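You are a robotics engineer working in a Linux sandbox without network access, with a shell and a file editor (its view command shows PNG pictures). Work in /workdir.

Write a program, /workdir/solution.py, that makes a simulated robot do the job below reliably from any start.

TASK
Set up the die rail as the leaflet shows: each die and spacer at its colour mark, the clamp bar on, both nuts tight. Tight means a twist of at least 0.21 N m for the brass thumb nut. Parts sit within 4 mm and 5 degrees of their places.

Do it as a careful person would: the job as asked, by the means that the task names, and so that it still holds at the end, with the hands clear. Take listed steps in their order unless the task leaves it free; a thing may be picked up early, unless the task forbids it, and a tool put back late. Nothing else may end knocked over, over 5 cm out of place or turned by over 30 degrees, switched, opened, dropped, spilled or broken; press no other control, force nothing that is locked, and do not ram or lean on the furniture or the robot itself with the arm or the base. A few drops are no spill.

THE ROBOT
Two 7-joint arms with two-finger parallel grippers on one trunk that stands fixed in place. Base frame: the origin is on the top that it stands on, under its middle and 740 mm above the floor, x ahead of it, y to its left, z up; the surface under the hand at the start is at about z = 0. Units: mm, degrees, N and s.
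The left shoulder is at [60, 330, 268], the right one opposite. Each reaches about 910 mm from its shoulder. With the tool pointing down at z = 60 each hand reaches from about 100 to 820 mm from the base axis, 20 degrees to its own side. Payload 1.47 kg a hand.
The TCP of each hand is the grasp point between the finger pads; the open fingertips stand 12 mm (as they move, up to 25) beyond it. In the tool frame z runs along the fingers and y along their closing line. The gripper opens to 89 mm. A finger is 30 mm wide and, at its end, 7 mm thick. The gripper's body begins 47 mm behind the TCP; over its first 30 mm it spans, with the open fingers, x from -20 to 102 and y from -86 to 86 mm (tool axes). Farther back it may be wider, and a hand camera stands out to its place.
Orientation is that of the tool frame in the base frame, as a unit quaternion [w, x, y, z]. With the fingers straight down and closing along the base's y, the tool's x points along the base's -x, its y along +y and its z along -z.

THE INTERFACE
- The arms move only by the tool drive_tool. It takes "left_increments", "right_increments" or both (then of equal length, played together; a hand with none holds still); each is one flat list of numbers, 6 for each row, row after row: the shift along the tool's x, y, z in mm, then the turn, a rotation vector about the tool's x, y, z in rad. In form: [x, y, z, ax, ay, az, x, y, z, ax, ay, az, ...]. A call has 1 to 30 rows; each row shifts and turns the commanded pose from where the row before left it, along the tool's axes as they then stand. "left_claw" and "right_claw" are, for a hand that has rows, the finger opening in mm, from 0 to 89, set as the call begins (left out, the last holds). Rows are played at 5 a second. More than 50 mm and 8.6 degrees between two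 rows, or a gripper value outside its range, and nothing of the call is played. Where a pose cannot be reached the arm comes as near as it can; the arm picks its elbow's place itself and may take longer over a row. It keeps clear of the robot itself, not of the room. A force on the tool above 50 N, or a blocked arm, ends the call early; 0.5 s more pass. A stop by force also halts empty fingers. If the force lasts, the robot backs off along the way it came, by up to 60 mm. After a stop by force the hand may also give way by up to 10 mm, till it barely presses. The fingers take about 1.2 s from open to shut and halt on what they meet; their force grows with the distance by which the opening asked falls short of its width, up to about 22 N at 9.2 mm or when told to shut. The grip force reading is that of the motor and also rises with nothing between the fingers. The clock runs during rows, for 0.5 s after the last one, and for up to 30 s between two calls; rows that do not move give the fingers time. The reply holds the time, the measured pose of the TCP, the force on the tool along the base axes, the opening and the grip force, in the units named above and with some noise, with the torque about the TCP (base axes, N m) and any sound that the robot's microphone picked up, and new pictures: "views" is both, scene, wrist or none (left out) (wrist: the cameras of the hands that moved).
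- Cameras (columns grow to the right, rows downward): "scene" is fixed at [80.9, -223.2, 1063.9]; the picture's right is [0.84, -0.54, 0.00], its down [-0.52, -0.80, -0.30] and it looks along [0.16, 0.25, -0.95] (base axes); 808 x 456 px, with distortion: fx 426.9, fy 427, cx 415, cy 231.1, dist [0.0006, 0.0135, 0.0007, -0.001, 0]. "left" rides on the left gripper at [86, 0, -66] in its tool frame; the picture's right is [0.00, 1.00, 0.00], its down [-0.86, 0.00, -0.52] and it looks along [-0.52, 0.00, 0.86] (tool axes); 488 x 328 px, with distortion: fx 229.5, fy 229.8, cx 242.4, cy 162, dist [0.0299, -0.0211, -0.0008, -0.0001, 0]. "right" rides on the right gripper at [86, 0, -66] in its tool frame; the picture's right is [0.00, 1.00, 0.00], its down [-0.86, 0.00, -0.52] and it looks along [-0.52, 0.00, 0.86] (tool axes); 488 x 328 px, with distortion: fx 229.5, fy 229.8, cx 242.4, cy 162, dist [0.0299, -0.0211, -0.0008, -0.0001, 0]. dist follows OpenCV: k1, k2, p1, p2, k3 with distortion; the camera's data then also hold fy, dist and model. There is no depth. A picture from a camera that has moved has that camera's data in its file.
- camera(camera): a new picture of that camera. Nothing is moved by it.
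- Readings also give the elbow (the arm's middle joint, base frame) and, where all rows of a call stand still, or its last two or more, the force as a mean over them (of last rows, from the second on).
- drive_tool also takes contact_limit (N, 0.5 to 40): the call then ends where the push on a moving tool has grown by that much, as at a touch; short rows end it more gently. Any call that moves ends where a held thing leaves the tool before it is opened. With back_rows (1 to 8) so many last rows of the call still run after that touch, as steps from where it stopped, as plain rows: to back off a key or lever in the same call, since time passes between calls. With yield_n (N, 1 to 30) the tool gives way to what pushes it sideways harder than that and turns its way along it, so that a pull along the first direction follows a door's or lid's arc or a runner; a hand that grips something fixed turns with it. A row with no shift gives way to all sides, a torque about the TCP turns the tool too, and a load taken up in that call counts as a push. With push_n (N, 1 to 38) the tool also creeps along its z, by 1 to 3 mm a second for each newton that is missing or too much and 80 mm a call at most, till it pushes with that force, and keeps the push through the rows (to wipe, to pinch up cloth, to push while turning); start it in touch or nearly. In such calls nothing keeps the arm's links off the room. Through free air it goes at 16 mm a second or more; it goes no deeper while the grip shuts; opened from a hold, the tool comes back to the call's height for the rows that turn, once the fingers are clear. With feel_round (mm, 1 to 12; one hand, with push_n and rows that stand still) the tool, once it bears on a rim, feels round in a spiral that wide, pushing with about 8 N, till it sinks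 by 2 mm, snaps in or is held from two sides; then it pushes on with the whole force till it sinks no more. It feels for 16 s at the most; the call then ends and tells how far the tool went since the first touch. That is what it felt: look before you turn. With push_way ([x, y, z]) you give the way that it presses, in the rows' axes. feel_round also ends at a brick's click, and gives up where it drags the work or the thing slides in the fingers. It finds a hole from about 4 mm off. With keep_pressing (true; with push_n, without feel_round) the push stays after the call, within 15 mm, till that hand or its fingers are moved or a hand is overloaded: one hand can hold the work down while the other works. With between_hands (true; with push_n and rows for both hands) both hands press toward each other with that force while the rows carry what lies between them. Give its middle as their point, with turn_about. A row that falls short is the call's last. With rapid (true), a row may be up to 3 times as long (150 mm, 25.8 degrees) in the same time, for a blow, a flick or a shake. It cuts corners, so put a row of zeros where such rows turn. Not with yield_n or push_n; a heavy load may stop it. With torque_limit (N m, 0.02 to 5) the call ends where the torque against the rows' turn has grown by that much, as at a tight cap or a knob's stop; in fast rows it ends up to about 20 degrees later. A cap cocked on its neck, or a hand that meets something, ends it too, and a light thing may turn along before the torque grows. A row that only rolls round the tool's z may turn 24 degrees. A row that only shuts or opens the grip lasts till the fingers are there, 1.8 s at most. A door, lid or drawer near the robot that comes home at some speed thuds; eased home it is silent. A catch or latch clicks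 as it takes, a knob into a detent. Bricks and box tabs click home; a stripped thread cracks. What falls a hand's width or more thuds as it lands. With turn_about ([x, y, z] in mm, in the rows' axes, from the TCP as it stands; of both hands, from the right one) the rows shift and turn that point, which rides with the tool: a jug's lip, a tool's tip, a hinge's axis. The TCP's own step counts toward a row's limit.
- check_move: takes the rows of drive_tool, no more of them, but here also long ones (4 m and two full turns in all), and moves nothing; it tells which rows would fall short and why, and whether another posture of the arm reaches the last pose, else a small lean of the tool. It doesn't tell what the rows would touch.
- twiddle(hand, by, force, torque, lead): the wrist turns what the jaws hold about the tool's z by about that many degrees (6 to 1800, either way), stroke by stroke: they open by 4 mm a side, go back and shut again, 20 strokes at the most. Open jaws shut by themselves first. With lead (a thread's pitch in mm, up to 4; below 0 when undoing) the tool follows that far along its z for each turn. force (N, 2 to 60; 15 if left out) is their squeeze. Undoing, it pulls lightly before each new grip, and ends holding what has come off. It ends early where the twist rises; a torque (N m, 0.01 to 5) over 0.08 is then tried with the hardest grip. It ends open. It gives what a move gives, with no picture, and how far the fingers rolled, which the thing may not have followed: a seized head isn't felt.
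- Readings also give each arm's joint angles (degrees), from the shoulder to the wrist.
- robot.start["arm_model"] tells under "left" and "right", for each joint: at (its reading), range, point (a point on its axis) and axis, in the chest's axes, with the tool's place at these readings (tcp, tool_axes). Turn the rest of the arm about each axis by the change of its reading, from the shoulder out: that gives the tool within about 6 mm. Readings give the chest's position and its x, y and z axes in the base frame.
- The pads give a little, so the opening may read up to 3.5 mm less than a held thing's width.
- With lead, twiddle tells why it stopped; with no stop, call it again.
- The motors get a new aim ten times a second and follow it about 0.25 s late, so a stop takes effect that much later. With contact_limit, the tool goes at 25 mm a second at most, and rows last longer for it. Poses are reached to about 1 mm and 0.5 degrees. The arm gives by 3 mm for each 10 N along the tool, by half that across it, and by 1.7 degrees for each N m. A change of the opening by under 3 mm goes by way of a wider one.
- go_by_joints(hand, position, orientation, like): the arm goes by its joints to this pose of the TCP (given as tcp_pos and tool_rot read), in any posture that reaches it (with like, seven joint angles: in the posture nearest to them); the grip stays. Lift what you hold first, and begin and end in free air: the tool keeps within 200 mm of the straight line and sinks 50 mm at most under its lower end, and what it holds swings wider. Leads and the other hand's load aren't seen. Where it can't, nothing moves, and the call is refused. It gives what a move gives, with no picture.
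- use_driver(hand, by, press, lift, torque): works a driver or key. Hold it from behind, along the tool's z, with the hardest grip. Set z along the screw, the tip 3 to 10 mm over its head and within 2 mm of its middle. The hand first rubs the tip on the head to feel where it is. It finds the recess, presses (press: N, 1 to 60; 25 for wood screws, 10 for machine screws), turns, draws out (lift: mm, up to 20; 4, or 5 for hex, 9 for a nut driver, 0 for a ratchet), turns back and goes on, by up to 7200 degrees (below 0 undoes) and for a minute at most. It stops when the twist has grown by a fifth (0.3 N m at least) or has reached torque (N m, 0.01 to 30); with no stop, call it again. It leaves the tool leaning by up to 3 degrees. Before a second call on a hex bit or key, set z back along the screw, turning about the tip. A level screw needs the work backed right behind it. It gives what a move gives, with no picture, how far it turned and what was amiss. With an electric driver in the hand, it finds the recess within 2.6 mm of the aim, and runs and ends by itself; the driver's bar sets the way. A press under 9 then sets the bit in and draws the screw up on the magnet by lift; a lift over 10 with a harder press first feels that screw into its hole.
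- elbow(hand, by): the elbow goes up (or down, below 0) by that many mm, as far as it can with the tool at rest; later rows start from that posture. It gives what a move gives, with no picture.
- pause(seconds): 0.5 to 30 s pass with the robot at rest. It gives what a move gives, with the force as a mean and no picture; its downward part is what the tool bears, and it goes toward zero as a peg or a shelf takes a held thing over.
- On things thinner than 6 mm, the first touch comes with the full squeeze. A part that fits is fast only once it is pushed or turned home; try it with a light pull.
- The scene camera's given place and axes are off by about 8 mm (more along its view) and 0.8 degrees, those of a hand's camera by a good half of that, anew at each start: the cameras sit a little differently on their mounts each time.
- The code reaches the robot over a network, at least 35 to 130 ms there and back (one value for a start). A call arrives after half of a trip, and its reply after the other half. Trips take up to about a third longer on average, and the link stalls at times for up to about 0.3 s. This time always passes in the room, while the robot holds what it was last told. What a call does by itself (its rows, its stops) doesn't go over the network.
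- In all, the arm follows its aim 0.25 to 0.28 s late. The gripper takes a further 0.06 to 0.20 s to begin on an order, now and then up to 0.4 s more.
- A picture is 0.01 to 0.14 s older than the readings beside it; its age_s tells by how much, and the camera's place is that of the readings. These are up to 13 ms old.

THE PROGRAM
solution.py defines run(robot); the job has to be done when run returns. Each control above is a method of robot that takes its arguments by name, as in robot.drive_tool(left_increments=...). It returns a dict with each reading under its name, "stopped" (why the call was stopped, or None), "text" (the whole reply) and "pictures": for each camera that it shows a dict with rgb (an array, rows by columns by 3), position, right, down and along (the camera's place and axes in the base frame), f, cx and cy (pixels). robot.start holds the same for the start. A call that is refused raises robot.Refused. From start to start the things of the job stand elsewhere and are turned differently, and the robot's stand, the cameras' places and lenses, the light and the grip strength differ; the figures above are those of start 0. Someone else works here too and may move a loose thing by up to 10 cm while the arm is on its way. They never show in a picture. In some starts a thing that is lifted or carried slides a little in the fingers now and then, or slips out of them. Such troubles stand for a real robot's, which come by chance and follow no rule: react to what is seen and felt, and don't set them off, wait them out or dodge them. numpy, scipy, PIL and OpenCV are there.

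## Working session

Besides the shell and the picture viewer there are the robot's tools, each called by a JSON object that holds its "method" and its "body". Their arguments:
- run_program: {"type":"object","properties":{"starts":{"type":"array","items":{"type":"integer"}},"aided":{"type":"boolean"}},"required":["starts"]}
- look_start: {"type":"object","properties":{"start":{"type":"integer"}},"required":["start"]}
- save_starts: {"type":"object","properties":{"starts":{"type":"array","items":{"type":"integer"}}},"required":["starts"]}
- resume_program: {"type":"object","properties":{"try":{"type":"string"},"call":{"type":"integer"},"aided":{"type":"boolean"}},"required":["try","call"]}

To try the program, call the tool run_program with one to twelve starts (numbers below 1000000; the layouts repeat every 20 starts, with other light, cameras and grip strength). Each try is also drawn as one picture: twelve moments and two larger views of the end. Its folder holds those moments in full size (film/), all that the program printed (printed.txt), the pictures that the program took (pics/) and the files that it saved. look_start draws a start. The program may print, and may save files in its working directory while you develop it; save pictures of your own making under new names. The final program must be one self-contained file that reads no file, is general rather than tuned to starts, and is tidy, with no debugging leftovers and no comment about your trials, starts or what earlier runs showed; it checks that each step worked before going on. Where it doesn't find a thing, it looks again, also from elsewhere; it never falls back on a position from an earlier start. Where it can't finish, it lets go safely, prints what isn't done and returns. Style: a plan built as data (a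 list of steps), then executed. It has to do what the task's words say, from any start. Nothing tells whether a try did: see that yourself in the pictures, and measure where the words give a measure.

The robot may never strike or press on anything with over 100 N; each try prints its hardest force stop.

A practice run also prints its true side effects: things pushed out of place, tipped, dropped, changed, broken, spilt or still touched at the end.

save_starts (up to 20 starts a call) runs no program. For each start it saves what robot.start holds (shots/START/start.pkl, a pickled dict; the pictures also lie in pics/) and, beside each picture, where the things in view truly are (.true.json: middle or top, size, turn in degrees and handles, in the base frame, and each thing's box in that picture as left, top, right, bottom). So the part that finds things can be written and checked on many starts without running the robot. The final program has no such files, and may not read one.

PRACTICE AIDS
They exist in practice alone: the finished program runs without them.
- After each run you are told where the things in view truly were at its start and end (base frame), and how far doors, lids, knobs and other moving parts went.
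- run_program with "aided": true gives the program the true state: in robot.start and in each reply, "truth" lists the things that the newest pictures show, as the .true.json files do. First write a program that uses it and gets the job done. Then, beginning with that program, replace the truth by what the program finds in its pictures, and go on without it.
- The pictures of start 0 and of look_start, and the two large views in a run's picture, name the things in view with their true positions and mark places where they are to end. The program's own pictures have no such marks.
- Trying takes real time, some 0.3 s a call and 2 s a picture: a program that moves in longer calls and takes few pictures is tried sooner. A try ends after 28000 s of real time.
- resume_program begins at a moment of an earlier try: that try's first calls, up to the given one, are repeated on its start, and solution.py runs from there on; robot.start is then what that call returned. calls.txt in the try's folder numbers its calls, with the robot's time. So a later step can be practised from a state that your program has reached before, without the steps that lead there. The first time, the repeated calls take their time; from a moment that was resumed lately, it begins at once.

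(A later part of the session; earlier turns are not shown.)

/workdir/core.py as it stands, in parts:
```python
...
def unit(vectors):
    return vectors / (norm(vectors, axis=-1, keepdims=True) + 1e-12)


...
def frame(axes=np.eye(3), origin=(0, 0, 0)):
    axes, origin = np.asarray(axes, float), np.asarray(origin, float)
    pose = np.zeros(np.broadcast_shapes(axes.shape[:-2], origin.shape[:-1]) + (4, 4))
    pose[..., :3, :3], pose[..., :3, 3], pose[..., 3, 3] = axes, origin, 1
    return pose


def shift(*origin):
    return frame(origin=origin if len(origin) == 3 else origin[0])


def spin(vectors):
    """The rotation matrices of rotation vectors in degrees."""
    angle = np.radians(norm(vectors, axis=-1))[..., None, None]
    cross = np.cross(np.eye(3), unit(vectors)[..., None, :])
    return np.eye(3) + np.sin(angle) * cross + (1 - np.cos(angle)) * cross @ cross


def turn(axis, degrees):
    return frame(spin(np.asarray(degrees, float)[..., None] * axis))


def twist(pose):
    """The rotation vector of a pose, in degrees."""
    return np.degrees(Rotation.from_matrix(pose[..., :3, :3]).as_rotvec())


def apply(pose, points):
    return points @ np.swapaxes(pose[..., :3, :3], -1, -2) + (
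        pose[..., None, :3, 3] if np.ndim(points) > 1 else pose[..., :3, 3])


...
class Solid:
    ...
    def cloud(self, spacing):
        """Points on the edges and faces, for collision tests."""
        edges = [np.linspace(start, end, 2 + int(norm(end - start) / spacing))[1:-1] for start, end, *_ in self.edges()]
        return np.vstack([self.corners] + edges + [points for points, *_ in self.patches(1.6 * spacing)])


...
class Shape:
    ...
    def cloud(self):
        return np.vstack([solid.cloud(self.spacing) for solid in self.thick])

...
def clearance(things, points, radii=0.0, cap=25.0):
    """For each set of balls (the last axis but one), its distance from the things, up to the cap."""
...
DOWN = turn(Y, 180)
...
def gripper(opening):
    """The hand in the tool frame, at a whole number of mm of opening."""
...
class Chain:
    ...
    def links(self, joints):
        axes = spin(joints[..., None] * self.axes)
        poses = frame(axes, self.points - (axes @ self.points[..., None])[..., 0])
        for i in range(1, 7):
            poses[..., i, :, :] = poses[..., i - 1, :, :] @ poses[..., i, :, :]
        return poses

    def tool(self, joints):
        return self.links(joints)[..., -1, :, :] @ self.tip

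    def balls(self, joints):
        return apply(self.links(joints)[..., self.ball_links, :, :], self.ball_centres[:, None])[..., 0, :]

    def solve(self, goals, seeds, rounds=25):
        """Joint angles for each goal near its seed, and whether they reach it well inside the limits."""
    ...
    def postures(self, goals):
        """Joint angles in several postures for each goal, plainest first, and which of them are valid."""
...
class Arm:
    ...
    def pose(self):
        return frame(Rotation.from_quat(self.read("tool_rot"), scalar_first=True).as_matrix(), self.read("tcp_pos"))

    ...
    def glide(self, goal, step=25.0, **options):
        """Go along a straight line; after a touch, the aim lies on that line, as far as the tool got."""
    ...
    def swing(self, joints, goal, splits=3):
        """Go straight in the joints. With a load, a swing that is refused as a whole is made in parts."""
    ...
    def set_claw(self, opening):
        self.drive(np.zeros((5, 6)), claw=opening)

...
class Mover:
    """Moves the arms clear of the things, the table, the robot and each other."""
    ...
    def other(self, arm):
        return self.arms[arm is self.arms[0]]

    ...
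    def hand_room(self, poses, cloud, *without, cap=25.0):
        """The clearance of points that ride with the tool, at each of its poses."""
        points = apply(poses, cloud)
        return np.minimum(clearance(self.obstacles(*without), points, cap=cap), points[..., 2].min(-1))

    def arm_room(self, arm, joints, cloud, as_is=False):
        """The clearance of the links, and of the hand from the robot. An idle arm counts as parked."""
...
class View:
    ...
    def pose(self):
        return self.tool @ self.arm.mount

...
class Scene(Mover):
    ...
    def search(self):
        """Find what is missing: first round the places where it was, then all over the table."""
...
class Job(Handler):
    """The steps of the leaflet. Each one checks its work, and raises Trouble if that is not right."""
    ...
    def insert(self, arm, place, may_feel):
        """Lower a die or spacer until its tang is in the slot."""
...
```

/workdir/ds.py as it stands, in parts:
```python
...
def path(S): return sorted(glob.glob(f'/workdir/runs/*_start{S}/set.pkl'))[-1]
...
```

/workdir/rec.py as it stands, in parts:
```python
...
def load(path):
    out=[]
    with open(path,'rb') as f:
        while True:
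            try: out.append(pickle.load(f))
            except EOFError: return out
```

```bash
cd /workdir; cat src/a_shapes.py
```

```text
"""Set up the die rail: seat six dies and two spacers, lay the clamp bar on, tighten both nuts.

The hand cameras are calibrated on the rail's colour marks. Every thing is then found by matching
its known shape in several pictures, and grips and paths are checked against those shapes.
Units are mm, degrees and N; a pose is a 4 x 4 matrix in the base frame.
"""
import itertools
from dataclasses import dataclass, field, replace
from functools import cached_property, lru_cache

import cv2
import numpy as np
from numpy.linalg import inv, norm
from scipy.optimize import least_squares
from scipy.sparse.csgraph import dijkstra
from scipy.spatial.transform import Rotation


class Trouble(Exception):
    """A step did not work as planned; it may be tried again."""


class Refusal(Trouble):
    """The robot did not accept a call, and nothing moved."""


# ---------------------------------------------------------------- poses

X, Y, Z = np.eye(3)


def unit(vectors):
    return vectors / (norm(vectors, axis=-1, keepdims=True) + 1e-12)


def grid(*axes):
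    return np.stack(np.meshgrid(*axes, indexing="ij"), -1).reshape(-1, len(axes)).astype(float)


def frame(axes=np.eye(3), origin=(0, 0, 0)):
    axes, origin = np.asarray(axes, float), np.asarray(origin, float)
    pose = np.zeros(np.broadcast_shapes(axes.shape[:-2], origin.shape[:-1]) + (4, 4))
    pose[..., :3, :3], pose[..., :3, 3], pose[..., 3, 3] = axes, origin, 1
    return pose


def shift(*origin):
    return frame(origin=origin if len(origin) == 3 else origin[0])


def spin(vectors):
    """The rotation matrices of rotation vectors in degrees."""
    angle = np.radians(norm(vectors, axis=-1))[..., None, None]
    cross = np.cross(np.eye(3), unit(vectors)[..., None, :])
    return np.eye(3) + np.sin(angle) * cross + (1 - np.cos(angle)) * cross @ cross


def turn(axis, degrees):
    return frame(spin(np.asarray(degrees, float)[..., None] * axis))


def twist(pose):
    """The rotation vector of a pose, in degrees."""
    return np.degrees(Rotation.from_matrix(pose[..., :3, :3]).as_rotvec())


def apply(pose, points):
    return points @ np.swapaxes(pose[..., :3, :3], -1, -2) + (
        pose[..., None, :3, 3] if np.ndim(points) > 1 else pose[..., :3, 3])


def nudge(pose, steps, pivot):
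    """The pose turned about a point by steps[:3] (degrees) and shifted by steps[3:]."""
    axes = spin(steps[..., :3])
    return frame(axes, pivot + steps[..., 3:] - (axes @ pivot[..., None])[..., 0]) @ pose


def difference(start, end):
    """The steps that nudge one pose onto another, about its origin."""
    return np.r_[twist(end @ inv(start)), end[:3, 3] - start[:3, 3]]


def lean(pose):
    """The angle between a pose's z axis and the vertical, in degrees."""
    return np.degrees(np.arccos(np.clip(pose[..., 2, 2], -1, 1)))


# ---------------------------------------------------------------- shapes

DIRECTIONS = (turn(Z, 137.508 * np.arange(200)) @ turn(Y, np.degrees(np.arccos(np.linspace(-1, 1, 200)))))[:, :3, 2]


class Solid:
    """A convex outline drawn out along an axis. A thin one is a label on another solid."""

    def __init__(self, outline, low, high, material, axis=2):
        outline = np.array(outline, float)
        order = np.argsort([a for a in range(3) if a != axis] + [axis])
        self.rims = [np.c_[outline, np.full(len(outline), h)][:, order] for h in sorted((low, high))]
        self.corners = np.vstack(self.rims)
        self.low, self.high = self.corners.min(0), self.corners.max(0)
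        way = np.eye(3)[axis]
        walls = unit(np.cross(np.roll(self.rims[0], -1, 0) - self.rims[0], way))
        walls *= np.sign(walls[0] @ (self.rims[0][0] - self.corners.mean(0)))
        self.normals = np.vstack([walls, -way, way])
        self.offsets = (self.normals @ self.corners.T).max(1)
        self.material = material
        self.thin = (self.high - self.low).min() < 0.5

    def distance(self, points):
        """Below zero inside; outside, never more than the true distance."""
        gap = (self.normals @ points.T - self.offsets[:, None]).max(0)
        return np.where(gap > 0, np.maximum(gap, norm(points - points.clip(self.low, self.high), axis=1)), gap)

    def cast(self, eye, rays):
        """After how many of their lengths the rays meet the solid."""
        slope = (self.normals @ rays.T).astype(np.float32) + 1e-9
        crossing = (self.offsets - self.normals @ eye).astype(np.float32)[:, None] / slope
        enter, leave = np.where(slope < 0, crossing, 0).max(0), np.where(slope > 0, crossing, np.inf).min(0)
        return np.where((enter > 0) & (enter < leave), enter, np.inf)

    def edges(self):
        """Each edge's two ends and the normals of the faces that meet there."""
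        count = len(self.rims[0])
        for i in range(count):
            yield self.rims[0][i], self.rims[1][i], self.normals[(i - 1) % count], self.normals[i]
            for side, rim in enumerate(self.rims):
                yield rim[i], rim[(i + 1) % count], self.normals[i], self.normals[count + side]

    def patches(self, spacing):
        """Points spread over the faces, with their normals and areas."""
        for normal, offset in zip(self.normals, self.offsets):
            corners = self.corners[abs(self.corners @ normal - offset) < 1e-6]
            first = unit(corners[1] - corners[0])
            axes = np.array([first, np.cross(normal, first)])
            low, size = (corners @ axes.T).min(0), np.ptp(corners @ axes.T, axis=0)
            if size.min() > 0.5:
                counts = np.maximum(1, np.round(size / spacing)).astype(int)
                cells = low + grid(*[(np.arange(n) + 0.5) / n for n in counts]) * size
                points = cells @ axes + normal * offset
                yield points[self.distance(points) < 1e-6], normal, np.prod(size / counts)

    def cloud(self, spacing):
        """Points on the edges and faces, for collision tests."""
        edges = [np.linspace(start, end, 2 + int(norm(end - start) / spacing))[1:-1] for start, end, *_ in self.edges()]
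        return np.vstack([self.corners] + edges + [points for points, *_ in self.patches(1.6 * spacing)])


def box(x0, x1, y0, y1, z0, z1, material):
    return Solid([(x0, y0), (x1, y0), (x1, y1), (x0, y1)], z0, z1, material)


def peg(x, y, radius, z0, z1, material, sides=12):
    angles = (np.arange(sides) + 0.5) * 2 * np.pi / sides
    return Solid(np.c_[x + radius * np.cos(angles), y + radius * np.sin(angles)], z0, z1, material)


class Shape:
    """A rigid shape, the attitudes in which it rests, and the turns that leave it looking the same."""

    def __init__(self, solids, spacing, rests=(np.eye(4),), twins=1, margin=0.0):
        self.solids, self.spacing, self.margin = solids, spacing, margin
        self.thick = [solid for solid in solids if not solid.thin]
        self.corners = np.vstack([solid.corners for solid in solids])
        self.hull = box(*np.c_[self.corners.min(0), self.corners.max(0)].ravel(), "any")
        self.middle = self.hull.corners.mean(0)
        self.radius = norm(self.corners - self.middle, axis=1).max()
        self.rests = np.array([self.grounded(rest) for rest in rests])
        self.twins = turn(Z, np.arange(twins) * 360 / twins)

    def grounded(self, attitude):
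        """The pose with this attitude that stands on the table, its middle over the origin."""
        return shift(*-apply(attitude, self.middle)[:2], -apply(attitude, self.corners)[:, 2].min()) @ attitude

    def distance(self, points, cap=25.0):
        low, high = points.min(0) - cap, points.max(0) + cap
        near = [solid for solid in self.thick if (solid.low < high).all() and (solid.high > low).all()]
        return np.min([np.full(len(points), cap)] + [solid.distance(points) for solid in near], axis=0)

    def hides(self, points, eye):
        rays = points + 0.5 * unit(eye - points) - eye
        return np.min([solid.cast(eye, rays) for solid in self.thick], axis=0) < 1

    @cached_property
    def cloud(self):
        return np.vstack([solid.cloud(self.spacing) for solid in self.thick])

    @cached_property
    def skin(self):
        """Points, normals, areas and materials of the outer faces."""
        rows, materials = [], []
        for solid in self.solids:
            for points, normal, area in solid.patches(self.spacing):
                bare = np.all([other.distance(points + 0.05 * normal) > 0 for other in self.solids], axis=0)
                rows += [np.r_[point, normal, area] for point in points[bare]]
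                materials += [solid.material] * int(bare.sum())
        rows = np.array(rows)
        return rows[:, :3], rows[:, 3:6], rows[:, 6], np.array(materials)

    @cached_property
    def outline(self):
        """Points, directions, the two face normals and lengths of the pieces of real edges."""
        rows = []
        for solid in self.solids:
            for start, end, one, two in solid.edges():
                length = norm(end - start)
                if length < 0.5:
                    continue
                count = max(1, round(length / (0.7 * self.spacing)))
                points = start + np.outer((np.arange(count) + 0.5) / count, end - start)
                filled = sum(self.distance(points + 0.1 * unit(a * one + b * two)) < 0
                             for a in (-1, 1) for b in (-1, 1))
                keep = filled == 0 if solid.thin else filled % 2 == 1
                rows += [np.r_[point, (end - start) / length, one, two, length / count] for point in points[keep]]
        rows = np.array(rows)
        return rows[:, :3], rows[:, 3:6], rows[:, 6:9], rows[:, 9:12], rows[:, 12]

    def seen_edges(self, eye):
        """Which edge pieces show from an eye in the shape's frame; blunt ones only at the outline."""
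        points, _, one, two, _ = self.outline
        sharp = (one * two).sum(1) < 0.75
        rim = ((eye - points) * one).sum(1) * ((eye - points) * two).sum(1) < 0
        return (sharp | rim) & ~self.hides(points, eye)

    @cached_property
    def sights(self):
        """Which skin points and edge pieces show from each of the DIRECTIONS."""
        eyes = self.middle + DIRECTIONS * (170 + self.radius)
        return (np.array([~self.hides(self.skin[0], eye) for eye in eyes]),
                np.array([self.seen_edges(eye) for eye in eyes]))


BODY, FLANGE, TANG, SHOULDER = 12.0, 20.0, 10.0, 18.0   # a die's half widths; its flange's foot and top
DIE_TOP, SPACER_TOP = 52.0, 40.0
NUT_HEAD, NUT_TOP = 10.0, 22.0
BAR_TOP, KNOB_TOP, KNOB = 7.0, 43.0, 8.8
SEAT, WALL, STUD_TOP = 24.0, 32.0, 50.0                 # heights on the rail
STOP, STUD_X, STUD_Y, MARK_Y = 153.4, 187.0, -25.1, -52.7

ROW = [("blue", 60), ("white", 25), ("black", 30), ("red", 50),
       ("green", 35), ("black", 30), ("yellow", 30), ("purple", 40)]
MARKS = [sum(length + 0.25 for _, length in ROW[:i]) + ROW[i][1] / 2 - 150.875 for i in range(len(ROW))]


@lru_cache(None)
def die_shape(colour, length):
    """A die or, if black, a spacer: x along the rail, z up from the foot of its tang."""
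    half = length / 2
    metal = "black" if colour == "black" else "steel"
    solids = [Solid([(-5, 0), (5, 0), (6.7, 2.5), (6.7, TANG), (-6.7, TANG), (-6.7, 2.5)], -half, half, metal, 0),
              box(-half, half, -FLANGE, FLANGE, TANG, SHOULDER, metal)]
    if colour == "black":
        solids.append(box(-half, half, -BODY, BODY, SHOULDER, SPACER_TOP, metal))
    else:
        solids.append(box(-half, half, -BODY, BODY, SHOULDER, 44, metal))
        for s in (-1, 1):
            solids += [Solid([(0, 44), (s * BODY, 44), (s * BODY, DIE_TOP), (s * 8, DIE_TOP)], -half, half, metal, 0),
                       box(2 - half, half - 2, s * BODY, s * (BODY + 0.2), 26, 48, colour),
                       box(1.5 - half, half - 1.5, s * 13, s * 19.2, SHOULDER, SHOULDER + 0.2, colour)]
    side = 110.0 if colour == "black" else 103.2
    return Shape(solids, 5.0, [np.eye(4), turn(X, 33.7), turn(X, side), turn(Y, 90), turn(X, 180)], twins=2)


NUT = Shape([peg(0, 0, 7.2, 0, NUT_HEAD, "brass"), peg(0, 0, 15, NUT_HEAD, NUT_TOP, "brass"),
             peg(0, 0, 4.2, NUT_TOP, NUT_TOP + 0.1, "brass")], 3.5, turn(X, [0, 55, 90, 180]), twins=12)
BAR = Shape([box(-203, 203, -12, 12, 0, BAR_TOP, "steel"), peg(0, 0, KNOB, BAR_TOP, KNOB_TOP, "red", 16)]
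            + [peg(s * STUD_X, 0, 4.8, BAR_TOP, BAR_TOP + 0.1, "any") for s in (-1, 1)], 7.0, twins=2)
RAIL = Shape([box(-210, 210, -65.3, 30, 0, 12, "rail"), box(-210, 210, -65.3, -7.8, 12, SEAT, "rail"),
              box(-210, 210, 7.8, 30, 12, SEAT, "rail"), box(-210, 210, -40, -21.5, SEAT, WALL, "rail")]
             + [solid for s in (-1, 1) for solid in (
                 box(s * STOP, s * 210, -7.8, 7.8, 12, SEAT, "rail"),
                 box(s * STOP, s * 210, -21.5, 30, SEAT, 31, "rail"),
                 box(s * 210, s * 232, -29, -6, 0, 4, "rail"), peg(s * 221, -17.6, 5, 4, 7, "steel"),
                 peg(s * STUD_X, STUD_Y, 4, WALL, STUD_TOP, "steel"))]
             + [box(x - length / 2 + 0.8, x + length / 2 - 0.8, MARK_Y - 10.1, MARK_Y + 10.1, SEAT, SEAT + 0.2,
                    "any" if colour == "black" else colour) for (colour, length), x in zip(ROW, MARKS)], 6.0)
BLOCK = Shape([box(-36, 36, -140, 140, 0, 9, "wood")] + [box(-36, 36, low, high, 9, 20, "wood") for low, high in (
    (-140, -120), (-105, -45), (-30, 30), (45, 105), (120, 140))], 12.0, twins=2)
REST = Shape([box(-130, 130, -51, -7, 0, 6, "wood"), box(-60, 60, -7, 51, 0, 6, "wood")]
             + [box(s * 102, s * 118, -51, -7, 6, 14, "wood") for s in (-1, 1)], 10.0)
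LEAFLET = Shape([Solid([(3, 0), (0, 2), (184, 264), (187, 262)], -210, 210, "paper", 0),
                 Solid([(3, 0), (187, 262), (187, 0)], -165, 165, "any", 0)], 20.0, margin=6.0)
TRUNK = Shape([peg(0, 0, 52, 0, 60, "any"), box(-125, 55, -35, 35, 60, 105, "any"),
               Solid([(40, 105), (-25, 105), (-275, 900), (-215, 900)], -28, 28, "any", 1)]
              + [peg(60, y, radius, 0, top, "any") for y in (-330, 330) for radius, top in ((67, 15), (56, 230))]
              + [box(-60, 10, y - 25, y + 25, 0, 80, "any") for y in (-330, 330)], 20.0)
LOW_THINGS = Shape([box(-100, 900, -900, 900, 0, 72, "any")], 50.0)
TALL_THINGS = Shape([Solid([(460, 0), (650, 275), (900, 275), (900, 0)], -900, 900, "any", 1)], 50.0)


@dataclass(eq=False)
class Thing:
    name: str
    shape: Shape
    pose: np.ndarray = None     # None while its place is not known
    views: tuple = ()           # close pictures that show it at this place
    fitted: bool = False        # it has been put on the rail

    @property
    def middle(self):
        return apply(self.pose, self.shape.middle)


def clearance(things, points, radii=0.0, cap=25.0):
    """For each set of balls (the last axis but one), its distance from the things, up to the cap."""
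    flat = points.reshape(-1, 3)
    radii = np.broadcast_to(radii, points.shape[:-1]).ravel()
    result = np.full(len(flat), cap)
    x, y, z = np.ascontiguousarray(flat.T)
    for thing in things:
        reach = cap + radii.max() + thing.shape.margin
        corners = apply(thing.pose, thing.shape.hull.corners)
        (x0, y0, _), (x1, y1, z1) = corners.min(0) - reach, corners.max(0) + reach
        near = np.flatnonzero((z < z1) & (x > x0) & (x < x1) & (y > y0) & (y < y1))
        if len(near):
            gap = thing.shape.distance(apply(inv(thing.pose), flat[near]), reach) - radii[near] - thing.shape.margin
            result[near] = np.minimum(result[near], gap)
    return result.reshape(points.shape[:-1]).min(-1)
```

```bash
cd /workdir; cat > solution.py <<'E'
import sys; sys.path.insert(0,'/workdir')
from devrun import *
def run(robot):
    job=Job(robot); L,R=job.arms
    for a in job.arms: a.swing(a.rest_joints,a.rest_pose)
    def chk(a,goal):
        move=inv(a.aim)@goal; row=np.r_[move[:3,3],np.radians(twist(move))].tolist()
        return robot.check_move(**{f"{a.side}_increments":row})["text"][:330].replace('\n',' ')
    j=np.array([72.8,18.1,0.7,111.1,-0.3,51.0,-52.3]); goal=R.chain.tool(j)
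    mid=R.chain.solve((shift(200,-100,150)@goal)[None],j)[0][0]
    R.swing(mid,R.chain.tool(mid))
    R.swing(j,goal); print(R.pose[:3,3],R.joints)
    for dz in (5,10,20,40,80): print(dz,chk(R,shift(0,0,dz)@R.aim))
    for k in range(5):
        R.glide(shift(0,0,10)@R.aim); print(R.pose[:3,3],R.joints,R.reading['text'].split('\n')[0][:200])
    R.aim=R.pose
    R.glide(goal); R.set_claw(35)
    for dz in (5,10,20,40,80): print(dz,chk(R,shift(0,0,dz)@R.aim))
    for k in range(5):
        R.glide(shift(0,0,10)@R.aim); print(R.pose[:3,3],R.joints,R.reading['text'].split('\n')[0][:200])
    print(R.reading['text'])
E
```

```text
(no output)
```

{"method": "run_program", "body": {"starts": [7]}}

```text
start 7: the program ran to its end; ended at 23 s after 26 calls; force stops 0; side effects: none; picture: runs/027_start7/film.png
truly, at the start (base frame, mm): green-marked die middle [211.0, 179.0, 26.0], turned -54.0 degrees; gap spacer middle [262.0, 239.0, 15.0], turned -96.0 degrees; purple-marked die middle [331.0, 344.0, 36.0], turned -94.0 degrees; white-marked die middle [451.0, 260.0, 26.0], turned -112.0 degrees; yellow-marked die middle [100.0, -177.0, 26.0], turned -40.0 degrees; blue-marked die middle [300.0, -270.0, 20.0], turned 25.0 degrees; gap spacer middle [464.0, -347.0, 30.0], turned -85.0 degrees; red-marked die middle [416.0, -252.0, 26.0], turned -147.0 degrees; clamp bar middle [419.0, -2.0, 36.0], turned -93.0 degrees; brass thumb nut middle [491.0, 107.0, 11.0], turned -143.0 degrees; brass thumb nut middle [465.0, 45.0, 17.0], turned 64.0 degrees; leaflet middle [629.0, -10.0, 133.0], turned -90.0 degrees; bar rest middle [448.0, -3.0, 8.0], turned -93.0 degrees; die block middle [426.0, -350.0, 10.0], turned -85.0 degrees; die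 block middle [294.0, 347.0, 10.0], turned -94.0 degrees
truly, at the end (base frame, mm): green-marked die middle [211.0, 179.0, 26.0], turned -54.0 degrees; gap spacer middle [262.0, 239.0, 15.0], turned -96.0 degrees; purple-marked die middle [331.0, 344.0, 36.0], turned -94.0 degrees; white-marked die middle [451.0, 260.0, 26.0], turned -112.0 degrees; yellow-marked die middle [100.0, -177.0, 26.0], turned -40.0 degrees; blue-marked die middle [300.0, -270.0, 20.0], turned 25.0 degrees; gap spacer middle [464.0, -347.0, 30.0], turned -85.0 degrees; red-marked die middle [416.0, -252.0, 26.0], turned -147.0 degrees; clamp bar middle [419.0, -2.0, 36.0], turned -93.0 degrees; brass thumb nut middle [491.0, 107.0, 11.0], turned -143.0 degrees; brass thumb nut middle [465.0, 45.0, 17.0], turned 64.0 degrees; die block middle [294.0, 347.0, 10.0], turned -94.0 degrees; bar rest middle [448.0, -3.0, 8.0], turned -93.0 degrees
4 111.   -0.1  51.  -52.4] t: 15.3
5 right hand would fall short: row 1 (row 1: the arm would meet the other arm; short by 5.0 mm and 0.0 degrees; no clear posture reaches the last pose from here; it does with the tool turned by [-9.0, 12.0, 0.0] degrees about the base axes)
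10 right hand would fall short: row 1 (row 1: the arm would meet the other arm; short by 10.0 mm and 0.0 degrees; no clear posture reaches the last pose from here; it does with the tool turned by [-9.0, 12.0, 0.0] degrees about the base axes)
20 right hand would fall short: row 1 (row 1: the arm would meet the other arm; short by 20.0 mm and 0.0 degrees; no clear posture reaches the last pose from here; it does with the tool turned by [-18.0, 24.0, 0.0] degrees about the base axes)
40 right hand would fall short: row 1 (row 1: the arm would meet the other arm; short by 41.0 mm and 0.0 degrees; no clear posture reaches the last pose from here; it does with the tool turned by [-18.0, 24.0, 0.0] degrees about the base axes)
80 right hand would fall short: row 1 (row 1: the arm would meet the other arm; short by 81.0 mm and 0.0 degrees; no clear posture reaches the last pose from here; it does with the tool turned by [5.0, 30.0, 0.0] degrees about the base axes)
[211.2 178.8 126.8] [ 73.   18.1   0.4 111.   -0.1  51.  -52.4] t: 20.1
[211.2 178.8 126.8] [ 73.   18.1   0.4 111.   -0.1  51.  -52.4] t: 20.9
[211.2 178.8 126.8] [ 73.   18.1   0.4 111.   -0.1  51.  -52.4] t: 21.6
[211.2 178.8 126.8] [ 73.   18.1   0.4 111.   -0.1  51.  -52.4] t: 22.4
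[211.2 178.8 126.8] [ 73.   18.1   0.4 111.   -0.1  51.  -52.4] t: 23.2
t: 23.2
left_tcp_pos: [349.8, 629.8, 319.5]
left_tool_rot: [-0.002, 0.907, 0.422, -0.001]
left_ft_force: [0.7, -0.2, 0.5]
left_torque: [0.01, 0.02, 0.01]
left_grip_width: 88.7
left_grip_force: 0.1
left_joint angles: [-46.9, -12.1, 0.9, 114.7, 0.0, 77.4, 3.9]
left_elbow: [53.1, 322.7, 565.5]
right_tcp_pos: [211.2, 178.8, 126.8]
right_tool_rot: [0.0, 0.455, 0.891, -0.002]
right_ft_force: [-0.1, 0.9, -0.3]
right_torque: [0.02, 0.02, -0.02]
right_grip_width: 35.0
right_grip_force: 0.0
right_joint angles: [73.0, 18.1, 0.4, 111.0, -0.1, 51.0, -52.4]
right_elbow: [103.8, -193.1, 530.3]
right hand out of reach, approached as far as the arm can: row 1 (row 1: the arm would meet the other arm; short by 10.0 mm and 0.0 degrees)
right joints allow a turn about the tool's z of: [260.0, -130.0]
chest position: [0.1, -0.0, 268.1]
chest axes: [[1.0, 0.0, 0.0], [0.0, 1.0, 0.0], [0.0, 0.0, 1.0]]
```

```bash
cd /workdir; cat > solution.py <<'E'
import sys; sys.path.insert(0,'/workdir')
from devrun import *
def run(robot):
    job=Job(robot); L,R=job.arms
    for a in job.arms: a.swing(a.rest_joints,a.rest_pose)
    rng=np.random.default_rng(int(abs(robot.start['left_tcp_pos'][0])*10))
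    def chk(a,goal):
        move=inv(a.aim)@goal; row=np.r_[move[:3,3],np.radians(twist(move))].tolist()
        return robot.check_move(**{f"{a.side}_increments":row})["text"][:400].replace('\n',' ')
    out=[]; t0=time.time()
    for a,s in ((R,-1),(L,1)):
        g=shift(380,-s*20,230)@turn(Z,0)@DOWN
        j,ok=a.chain.postures(g[None]); a.swing(j[0,0],g)
        n=0
        while n<700:
            N=200
            p=rng.uniform([60,-380,25],[300,380,230],(N,3))
            g=shift(p)@frame(spin(unit(np.c_[rng.normal(size=(N,2)),np.zeros(N)])*rng.uniform(0,50,(N,1))))@turn(Z,rng.uniform(0,360,N))@DOWN
            j,ok=a.chain.postures(g)
            cl=gripper(40).cloud
            room=clearance(job.things,apply(g,cl),cap=100.)
            for i in np.flatnonzero(ok.any(1)&(room>0)&(room<95)):
                out.append((a.side,g[i],j[i],ok[i],job.other(a).joints,chk(a,g[i]))); n+=1
        a.swing(a.rest_joints,a.rest_pose)
    pickle.dump(out,open('checks.pkl','wb')); print(len(out),time.time()-t0)
E
```

```text
(no output)
```

{"method": "run_program", "body": {"starts": [7,6]}}

```text
start 7: the program crashed; ended at 11 s after 3 calls; force stops 0; side effects: none; picture: runs/028_start7/film.png
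truly, at the start (base frame, mm): green-marked die middle [211.0, 179.0, 26.0], turned -54.0 degrees; gap spacer middle [262.0, 239.0, 15.0], turned -96.0 degrees; purple-marked die middle [331.0, 344.0, 36.0], turned -94.0 degrees; white-marked die middle [451.0, 260.0, 26.0], turned -112.0 degrees; yellow-marked die middle [100.0, -177.0, 26.0], turned -40.0 degrees; blue-marked die middle [300.0, -270.0, 20.0], turned 25.0 degrees; gap spacer middle [464.0, -347.0, 30.0], turned -85.0 degrees; red-marked die middle [416.0, -252.0, 26.0], turned -147.0 degrees; clamp bar middle [419.0, -2.0, 36.0], turned -93.0 degrees; brass thumb nut middle [491.0, 107.0, 11.0], turned -143.0 degrees; brass thumb nut middle [465.0, 45.0, 17.0], turned 64.0 degrees; leaflet middle [629.0, -10.0, 133.0], turned -90.0 degrees; bar rest middle [448.0, -3.0, 8.0], turned -93.0 degrees; die block middle [426.0, -350.0, 10.0], turned -85.0 degrees; die block middle [294.0, 347.0, 10.0], turned -94.0 degrees
truly, at the end (base frame, mm): green-marked die middle [211.0, 179.0, 26.0], turned -54.0 degrees; gap spacer middle [262.0, 239.0, 15.0], turned -96.0 degrees; purple-marked die middle [331.0, 344.0, 36.0], turned -94.0 degrees; white-marked die middle [451.0, 260.0, 26.0], turned -112.0 degrees; yellow-marked die middle [100.0, -177.0, 26.0], turned -40.0 degrees; blue-marked die middle [300.0, -270.0, 20.0], turned 25.0 degrees; gap spacer middle [464.0, -347.0, 30.0], turned -85.0 degrees; red-marked die middle [416.0, -252.0, 26.0], turned -147.0 degrees; clamp bar middle [419.0, -2.0, 36.0], turned -93.0 degrees; brass thumb nut middle [491.0, 107.0, 11.0], turned -143.0 degrees; brass thumb nut middle [465.0, 45.0, 17.0], turned 64.0 degrees; bar rest middle [448.0, -3.0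, 8.0], turned -93.0 degrees; leaflet middle [629.0, -10.0, 133.0], turned -90.0 degrees; die block middle [294.0, 347.0, 10.0], turned -94.0 degrees; die block middle [426.0, -350.0, 10.0], turned -85.0 degrees
Traceback (most recent call last):
  File "solution.py", line 21, in run
    room=clearance(job.things,apply(g,cl),cap=100.)
  File "/workdir/core.py", line 311, in clearance
    reach = cap + radii.max() + thing.shape.margin
                                ^^^^^^^^^^^^^^^^^^
AttributeError: 'NoneType' object has no attribute 'margin'

start 6: the program crashed; ended at 11 s after 3 calls; force stops 0; side effects: none; picture: runs/028_start6/film.png
truly, at the start (base frame, mm): green-marked die middle [178.0, 235.0, 26.0], turned -58.0 degrees; gap spacer middle [272.0, 280.0, 20.0], turned -28.0 degrees; purple-marked die middle [335.0, 279.0, 26.0], turned 83.0 degrees; white-marked die middle [423.0, 248.0, 26.0], turned -15.0 degrees; yellow-marked die middle [82.0, -199.0, 26.0], turned 106.0 degrees; blue-marked die middle [288.0, -355.0, 26.0], turned 167.0 degrees; gap spacer middle [413.0, -346.0, 20.0], turned -70.0 degrees; red-marked die middle [459.0, -247.0, 36.0], turned -87.0 degrees; clamp bar middle [356.0, 30.0, 36.0], turned -88.0 degrees; brass thumb nut middle [406.0, -21.0, 17.0], turned 125.0 degrees; brass thumb nut middle [425.0, -75.0, 11.0], turned -161.0 degrees; die block middle [347.0, -254.0, 10.0], turned -87.0 degrees; leaflet middle [580.0, 32.0, 133.0], turned -88.0 degrees; bar rest middle [385.0, 31.0, 8.0], turned -88.0 degrees; die block middle [335.0, 345.0, 10.0], turned -90.0 degrees
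truly, at the end (base frame, mm): green-marked die middle [178.0, 235.0, 26.0], turned -58.0 degrees; gap spacer middle [272.0, 280.0, 20.0], turned -28.0 degrees; purple-marked die middle [335.0, 279.0, 26.0], turned 83.0 degrees; white-marked die middle [423.0, 248.0, 26.0], turned -15.0 degrees; yellow-marked die middle [82.0, -199.0, 26.0], turned 106.0 degrees; blue-marked die middle [288.0, -355.0, 26.0], turned 167.0 degrees; red-marked die middle [459.0, -247.0, 36.0], turned -87.0 degrees; clamp bar middle [356.0, 30.0, 36.0], turned -88.0 degrees; brass thumb nut middle [406.0, -21.0, 17.0], turned 125.0 degrees; brass thumb nut middle [425.0, -75.0, 11.0], turned -161.0 degrees; bar rest middle [385.0, 31.0, 8.0], turned -88.0 degrees; leaflet middle [580.0, 32.0, 133.0], turned -88.0 degrees; die block middle [347.0, -254.0, 10.0], turned -87.0 degrees; die block middle [335.0, 345.0, 10.0], turned -90.0 degrees
Traceback (most recent call last):
  File "solution.py", line 21, in run
    room=clearance(job.things,apply(g,cl),cap=100.)
  File "/workdir/core.py", line 311, in clearance
    reach = cap + radii.max() + thing.shape.margin
                                ^^^^^^^^^^^^^^^^^^
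AttributeError: 'NoneType' object has no attribute 'margin'
```

```bash
cd /workdir; sed -i 's/clearance(job.things,/clearance(job.known(),/' solution.py
```

```text
(no output)
```

{"method": "run_program", "body": {"starts": [7,6], "aided": true}}

```text
start 7: the program ran to its end; ended at 122 s after 1476 calls; force stops 0; side effects: none; picture: runs/029_start7/film.png
truly, at the start (base frame, mm): green-marked die middle [211.0, 179.0, 26.0], turned -54.0 degrees; gap spacer middle [262.0, 239.0, 15.0], turned -96.0 degrees; purple-marked die middle [331.0, 344.0, 36.0], turned -94.0 degrees; white-marked die middle [451.0, 260.0, 26.0], turned -112.0 degrees; yellow-marked die middle [100.0, -177.0, 26.0], turned -40.0 degrees; blue-marked die middle [300.0, -270.0, 20.0], turned 25.0 degrees; gap spacer middle [464.0, -347.0, 30.0], turned -85.0 degrees; red-marked die middle [416.0, -252.0, 26.0], turned -147.0 degrees; clamp bar middle [419.0, -2.0, 36.0], turned -93.0 degrees; brass thumb nut middle [491.0, 107.0, 11.0], turned -143.0 degrees; brass thumb nut middle [465.0, 45.0, 17.0], turned 64.0 degrees; leaflet middle [629.0, -10.0, 133.0], turned -90.0 degrees; bar rest middle [448.0, -3.0, 8.0], turned -93.0 degrees; die block middle [426.0, -350.0, 10.0], turned -85.0 degrees; die block middle [294.0, 347.0, 10.0], turned -94.0 degrees
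truly, at the end (base frame, mm): green-marked die middle [211.0, 179.0, 26.0], turned -54.0 degrees; gap spacer middle [262.0, 239.0, 15.0], turned -96.0 degrees; purple-marked die middle [331.0, 344.0, 36.0], turned -94.0 degrees; white-marked die middle [451.0, 260.0, 26.0], turned -112.0 degrees; yellow-marked die middle [100.0, -177.0, 26.0], turned -40.0 degrees; blue-marked die middle [300.0, -270.0, 20.0], turned 25.0 degrees; gap spacer middle [464.0, -347.0, 30.0], turned -85.0 degrees; red-marked die middle [416.0, -252.0, 26.0], turned -147.0 degrees; clamp bar middle [419.0, -2.0, 36.0], turned -93.0 degrees; brass thumb nut middle [491.0, 107.0, 11.0], turned -143.0 degrees; brass thumb nut middle [465.0, 45.0, 17.0], turned 64.0 degrees; die block middle [294.0, 347.0, 10.0], turned -94.0 degrees; die block middle [426.0, -350.0, 10.0], turned -85.0 degrees
1470 689.8159065246582

start 6: the program ran to its end; ended at 128 s after 1479 calls; force stops 0; side effects: none; picture: runs/029_start6/film.png
truly, at the start (base frame, mm): green-marked die middle [178.0, 235.0, 26.0], turned -58.0 degrees; gap spacer middle [272.0, 280.0, 20.0], turned -28.0 degrees; purple-marked die middle [335.0, 279.0, 26.0], turned 83.0 degrees; white-marked die middle [423.0, 248.0, 26.0], turned -15.0 degrees; yellow-marked die middle [82.0, -199.0, 26.0], turned 106.0 degrees; blue-marked die middle [288.0, -355.0, 26.0], turned 167.0 degrees; gap spacer middle [413.0, -346.0, 20.0], turned -70.0 degrees; red-marked die middle [459.0, -247.0, 36.0], turned -87.0 degrees; clamp bar middle [356.0, 30.0, 36.0], turned -88.0 degrees; brass thumb nut middle [406.0, -21.0, 17.0], turned 125.0 degrees; brass thumb nut middle [425.0, -75.0, 11.0], turned -161.0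 degrees; die block middle [347.0, -254.0, 10.0], turned -87.0 degrees; leaflet middle [580.0, 32.0, 133.0], turned -88.0 degrees; bar rest middle [385.0, 31.0, 8.0], turned -88.0 degrees; die block middle [335.0, 345.0, 10.0], turned -90.0 degrees
truly, at the end (base frame, mm): green-marked die middle [178.0, 235.0, 26.0], turned -58.0 degrees; gap spacer middle [272.0, 280.0, 20.0], turned -28.0 degrees; purple-marked die middle [335.0, 279.0, 26.0], turned 83.0 degrees; white-marked die middle [423.0, 248.0, 26.0], turned -15.0 degrees; yellow-marked die middle [82.0, -199.0, 26.0], turned 106.0 degrees; blue-marked die middle [288.0, -355.0, 26.0], turned 167.0 degrees; gap spacer middle [413.0, -346.0, 20.0], turned -70.0 degrees; red-marked die middle [459.0, -247.0, 36.0], turned -87.0 degrees; clamp bar middle [356.0, 30.0, 36.0], turned -88.0 degrees; brass thumb nut middle [406.0, -21.0, 17.0], turned 125.0 degrees; brass thumb nut middle [425.0, -75.0, 11.0], turned -161.0 degrees; die block middle [335.0, 345.0, 10.0], turned -90.0 degrees
1473 683.5518488883972
```

```bash
cd /workdir; cat > t23.py <<'E'
import pickle,re,collections
from core import *
import rec
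np.set_printoptions(precision=1,suppress=True,linewidth=200)
D=pickle.load(open('runs/029_start7/checks.pkl','rb'))+pickle.load(open('runs/029_start6/checks.pkl','rb'))
class Rb: start=pickle.load(open('shots/7/start.pkl','rb'))
job=Mover(Rb)
arms={a.side:a for a in job.arms}
if __name__=='__main__':
    c=collections.Counter()
    for side,g,j,ok,oj,t in D:
        s=1 if side=='left' else -1
        zone='own' if s*g[1,3]>140 else 'other' if s*g[1,3]<-140 else 'mid'
        why=re.search(r'row 1: (.*?);',t); 
        c[zone,'OK' if 'every row' in t else ('NO' if 'no clear posture' in t else 'ALT' if 'another posture' in t else t[:200]),why.group(1) if why else '']+=1
    for k,v in sorted(c.items()): print(k,v)
E
python3 t23.py
```

```text
('mid', 'ALT', 'joint 1, 2, 7 at its end (1 is at the shoulder)') 2
('mid', 'ALT', 'joint 1, 7 at its end (1 is at the shoulder)') 9
('mid', 'ALT', 'joint 2, 7 at its end (1 is at the shoulder)') 78
('mid', 'ALT', 'joint 4 at its end (1 is at the shoulder)') 2
('mid', 'ALT', 'joint 7 at its end (1 is at the shoulder)') 38
('mid', 'ALT', 'the arm would meet the other arm') 3
('mid', 'ALT', "the arm would meet the robot's body") 9
('mid', 'NO', 'joint 2, 7 at its end (1 is at the shoulder)') 1
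('mid', 'NO', 'joint 7 at its end (1 is at the shoulder)') 2
('mid', 'NO', 'the arm would meet the other arm') 84
('mid', 'NO', "the arm would meet the robot's body") 3
('mid', 'OK', '') 973
('other', 'ALT', 'joint 1, 7 at its end (1 is at the shoulder)') 2
('other', 'ALT', 'joint 2, 7 at its end (1 is at the shoulder)') 5
('other', 'ALT', 'joint 7 at its end (1 is at the shoulder)') 63
('other', 'ALT', 'the arm would meet the other arm') 15
('other', 'NO', 'joint 1 at its end (1 is at the shoulder)') 1
('other', 'NO', 'joint 1, 7 at its end (1 is at the shoulder)') 2
('other', 'NO', 'joint 2, 7 at its end (1 is at the shoulder)') 3
('other', 'NO', 'joint 7 at its end (1 is at the shoulder)') 44
('other', 'NO', 'the arm would meet the other arm') 475
('other', 'NO', "the arm would meet the robot's body") 18
('other', 'OK', '') 364
('own', 'ALT', 'joint 2, 7 at its end (1 is at the shoulder)') 125
('own', 'ALT', 'joint 7 at its end (1 is at the shoulder)') 6
('own', 'ALT', "the arm would meet the robot's body") 18
('own', 'NO', 'joint 2, 7 at its end (1 is at the shoulder)') 14
('own', 'NO', 'joint 7 at its end (1 is at the shoulder)') 1
('own', 'NO', "the arm would meet the robot's body") 68
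('own', 'OK', '') 515
```

```bash
cd /workdir; cat > t24.py <<'E'
from t23 import *
from scipy.optimize import minimize
rows=[]
cl=gripper(89).cloud
for side,g,j,ok,oj,t in D:
    s=1 if side=='left' else -1
    a=arms[side]; jj=j[ok][0]
    rows.append((s,g,jj,'no clear posture' in t,job.arm_room(a,j[ok],cl).max(),job.hand_room(g[None],cl,cap=100.)[0],'other arm' in t, 'body' in t))
S,G,J,NO,AR,HR,OA,BO=map(np.array,zip(*rows))
pickle.dump((S,G,J,NO,AR,HR,OA,BO),open('tmp/chk.pkl','wb'))
cross=S*G[:,1,3]<0
print('cross',cross.sum(),NO[cross].sum())
sh=np.c_[np.full(len(S),60),-330*S,np.full(len(S),268)]
P=apply(G,cl)
d=norm(P-sh[:,None],axis=2).min(1)
for name,f in (('shoulder dist',d),('AR',AR),('HR',HR)):
    print(name)
    e=np.percentile(f[cross],np.arange(0,101,5))
    for lo,hi in zip(e[:-1],e[1:]):
        m=cross&(f>=lo)&(f<=hi); print('  %.0f..%.0f %d/%d'%(lo,hi,NO[m].sum(),m.sum()),end='')
    print()
print('own')
for name,f in (('AR',AR),('HR',HR)):
    print(name)
    e=np.percentile(f[~cross],np.arange(0,101,5))
    for lo,hi in zip(e[:-1],e[1:]):
        m=~cross&(f>=lo)&(f<=hi); print('  %.0f..%.0f %d/%d'%(lo,hi,NO[m].sum(),m.sum()),end='')
    print()
E
python3 t24.py
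```

```text
cross 1667 631
shoulder dist
  5..55 84/84  55..73 83/83  73..83 80/83  83..94 76/84  94..102 71/83  102..111 64/83  111..118 50/84  118..123 37/83  123..131 28/83  131..137 18/84  137..144 13/84  144..151 8/83  151..160 8/83  160..172 6/84  172..186 3/83  186..201 2/83  201..218 0/84  218..238 0/83  238..265 0/83  265..358 0/84
AR
  -141..-51 83/84  -51..-32 78/83  -32..-20 68/83  -20..-9 69/84  -9..-1 69/83  -1..8 54/83  8..15 56/84  15..22 44/83  22..25 110/1000  25..25 93/968  25..25 93/968  25..25 93/968  25..25 93/968  25..25 93/968  25..25 93/968  25..25 93/968  25..25 93/968  25..25 93/968  25..25 93/968  25..25 93/968
HR
  -20..-1 42/84  -1..3 50/83  3..7 42/83  7..11 34/84  11..15 34/83  15..19 35/83  19..23 39/84  23..26 41/83  26..30 42/83  30..34 36/84  34..38 34/84  38..41 30/83  41..45 30/83  45..50 27/84  50..55 28/83  55..60 24/83  60..66 30/84  66..74 18/83  74..81 7/83  81..95 8/84
own
AR
  -55..-3 35/64  -3..11 23/64  11..17 4/64  17..23 2/64  23..25 21/1021  25..25 20/992  25..25 20/992  25..25 20/992  25..25 20/992  25..25 20/992  25..25 20/992  25..25 20/992  25..25 20/992  25..25 20/992  25..25 20/992  25..25 20/992  25..25 20/992  25..25 20/992  25..25 20/992  25..25 20/992
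HR
  -20..-1 19/64  -1..5 22/64  5..10 20/64  10..14 10/64  14..19 6/64  19..23 2/64  23..27 1/64  27..32 2/64  32..35 1/64  35..39 0/64  39..44 2/64  44..48 0/64  48..52 0/64  52..57 0/64  57..61 0/64  61..66 0/64  66..71 0/64  71..77 0/64  77..84 0/64  84..100 0/64
```

```bash
cd /workdir; export OMP_NUM_THREADS=1 OPENBLAS_NUM_THREADS=1; cat > t25.py <<'E'
from t23 import *
from scipy.optimize import minimize
S,G,J,NO,AR,HR,OA,BO=pickle.load(open('tmp/chk.pkl','rb'))
m=(S*G[:,1,3]<-40)&(HR>0); S,G,J,NO=S[m],G[m],J[m],NO[m]
cl=gripper(89).cloud[::3]
P=apply(G,cl)*np.c_[np.ones(len(S)),-S,np.ones(len(S))][:,None]   # other base at +330
# add forearm/wrist points
W=np.array([arms['left' if s>0 else 'right'].chain.links(j) for s,j in zip(S,J)])
wr=np.array([apply(w[4],arms['left' if s>0 else 'right'].chain.points[5]) for s,w in zip(S,W)])*np.c_[np.ones(len(S)),-S,np.ones(len(S))]
Gm=G.copy()
def seg(P,a,b):
    t=np.clip((P-a)@(b-a)/((b-a)@(b-a)+1e-9),0,1); return norm(P-a-t[...,None]*(b-a),axis=-1)
mir=np.c_[np.ones(len(S)),-S,np.ones(len(S))][:,None]
def f(p):
    H=np.array([(0,0,z) for z in np.linspace(p[0],p[1],8)]+[(p[3],0,p[4])]+[(0,p[6],p[7]),(0,-p[6],p[7])])
    r=np.r_[np.full(8,p[2]),p[5],p[8],p[8]]
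    Q=apply(G,H)*mir
    ax=np.array([np.cos(np.radians(p[14])),np.sin(np.radians(p[14])),0]); c=np.array([60,330,p[11]])
    d1=(seg(Q,c+ax*p[9],c-ax*p[10])-r).min(1)-60
    d2=(seg(Q,np.array([60,330,0]),np.array([60,330,p[12]]))-r).min(1)-p[13]
    return np.minimum(d1,d2)
def loss(p):
    d=f(p); return np.logaddexp(0,np.where(NO,d,-d)/4).clip(0,4).mean()
best=None
rng=np.random.default_rng(0)
for k in range(6):
    p=np.array([-40,-250,70,90,-80,50,60,-50,30,30,30,268,200,50,-44.])+rng.normal(size=15)*12
    r=minimize(loss,p,method='Powell',options=dict(maxiter=12))
    print(round(r.fun,3),((f(r.x)<0)!=NO).sum(),len(NO),r.x,flush=True)
E
python3 t25.py
```

```text
0.161 97 1404 [    83.3   -312.8     73.1     78.1    -80.      48.4     46.3    -66.7     59.6     49.3    -47.7    286.4 -13201.4     -3.9    -45.4]
0.149 87 1404 [  -2.7 -233.5   69.    80.   -84.2   45.    62.2  -66.5   46.8   53.8   34.   290.5  221.8   42.2  -43.9]
0.147 85 1404 [ -47.9 -226.7   68.5   82.9  -84.9   42.4   55.3  -60.3   53.1   54.7  -27.4  292.5  132.5   50.2  -44.7]
0.156 88 1404 [   9.2 -221.5   70.3   62.4  -74.8   55.3   73.8  -72.8   33.2   53.8   34.7  286.8  208.4   37.8  -44.5]
0.164 88 1404 [  10.1 -231.8   77.9   64.2  -85.3   67.2   27.2  -82.9   84.5   40.3   22.3  305.3 -300.3   39.9  -46. ]
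0.18 111 1404 [  65.7 -317.3   65.8   13.3  -71.8   92.6   52.4  -54.5   16.9   55.9   37.8  292.6  215.5    6.1  -46.3]
```

```bash
cd /workdir; export OMP_NUM_THREADS=1 OPENBLAS_NUM_THREADS=1; cat > t26.py <<'E'
from t23 import *
from scipy.optimize import minimize
S,G,J,NO,AR,HR,OA,BO=pickle.load(open('tmp/chk.pkl','rb'))
m=(S*G[:,1,3]<-40)&(HR>8); S,G,J,NO=S[m],G[m],J[m],NO[m]
cl=gripper(89).cloud[::4]
mir=np.c_[np.ones(len(S)),-S,np.ones(len(S))][:,None]
P=apply(G,cl)*mir
B=np.array([arms['left' if s>0 else 'right'].chain.balls(j) for s,j in zip(S,J)])[:,-6:]*mir
rad=arms['left'].chain.radii[-6:]
print(arms['left'].chain.ball_centres,arms['left'].chain.points,arms['left'].chain.axes, arms['left'].chain.balls(arms['left'].rest_joints))
def seg(P,a,b):
    t=np.clip((P-a)@(b-a)/((b-a)@(b-a)+1e-9),0,1); return norm(P-a-t[...,None]*(b-a),axis=-1)
def dist(a,b): return np.minimum(seg(P,a,b).min(1),(seg(B,a,b)-rad).min(1))
ax=np.array([np.cos(np.radians(-43.4)),np.sin(np.radians(-43.4)),0])
def f(p):
    c=np.array([60,330,p[0]])
    d1=dist(c+ax*p[1],c)-p[2]
    d2=dist(np.array([60,330,0.]),np.array([60,330,p[3]]))-p[4]
    return np.minimum(d1,d2)
def loss(p):
    d=f(p); return np.logaddexp(0,np.where(NO,d,-d)/4).clip(0,4).mean()
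for p in ([285,50,75,200,60],[268,60,80,150,70]):
    r=minimize(loss,np.array(p,float),method='Powell',options=dict(maxiter=4))
    d=f(r.x); print(round(r.fun,3),((d<0)!=NO).sum(),len(NO),r.x,flush=True)
    for lo in range(-30,50,5): k=(d>=lo)&(d<lo+5); print(' %d:%d/%d'%(lo,NO[k].sum(),k.sum()),end='')
    print(' rest',NO[d>=50].sum())
E
timeout 550 python3 t26.py
```

```text
[[ 60.1 330.  268.1]
 [ 60.1 330.  341.4]
 [ 60.1 330.  414.6]
 [ 60.1 330.  487.9]
 [ 60.1 330.  561.2]
 [112.7 330.  561.1]
 [ 97.1 330.  629.6]
 [ 81.6 330.  698.1]
 [ 66.1 330.  766.6]
 [ 50.6 330.  835.1]
 [ 35.1 330.  903.5]
 [-40.9 330.  950.5]
 [-40.9 330.  910.5]
 [-40.9 330.  880.5]] [[  60.1  330.   268.1]
 [  60.1  330.   268.1]
 [  60.1  330.   561.2]
 [ 112.7  330.   561.1]
 [  35.1  330.   903.5]
 [  35.1  330.   903.5]
 [ -40.9  330.  1000.5]] [[ 0.  0. -1.]
 [ 0.  1.  0.]
 [-0. -0. -1.]
 [ 0.  1.  0.]
 [-0.  0. -1.]
 [ 0.  1.  0.]
 [-0.  0. -1.]] [[ 60.1 330.  268.1]
 [ 49.5 319.  339.7]
 [ 38.8 307.9 411.4]
 [ 28.2 296.9 483. ]
 [ 17.5 285.9 554.7]
 [ 53.2 322.8 565.6]
 [102.  373.3 565.8]
 [150.8 423.8 566.1]
 [199.6 474.3 566.3]
 [248.4 524.8 566.6]
 [297.2 575.3 566.8]
 [350.  630.  519.8]
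 [350.  630.  559.8]
 [350.  630.  589.8]]
0.204 96 1249 [279.2  54.1  75.  200.   60.8]
 -30:42/43 -25:34/35 -20:39/44 -15:39/46 -10:24/37 -5:41/59 0:20/65 5:15/59 10:10/61 15:4/62 20:0/40 25:1/50 30:0/44 35:0/33 40:0/25 45:0/26 rest 1
0.202 97 1249 [279.6  51.7  76.8  54.2  77.2]
 -30:44/46 -25:30/31 -20:40/43 -15:39/45 -10:26/40 -5:41/62 0:19/65 5:15/59 10:12/57 15:2/61 20:0/41 25:1/53 30:0/42 35:0/32 40:0/26 45:0/35 rest 1
```

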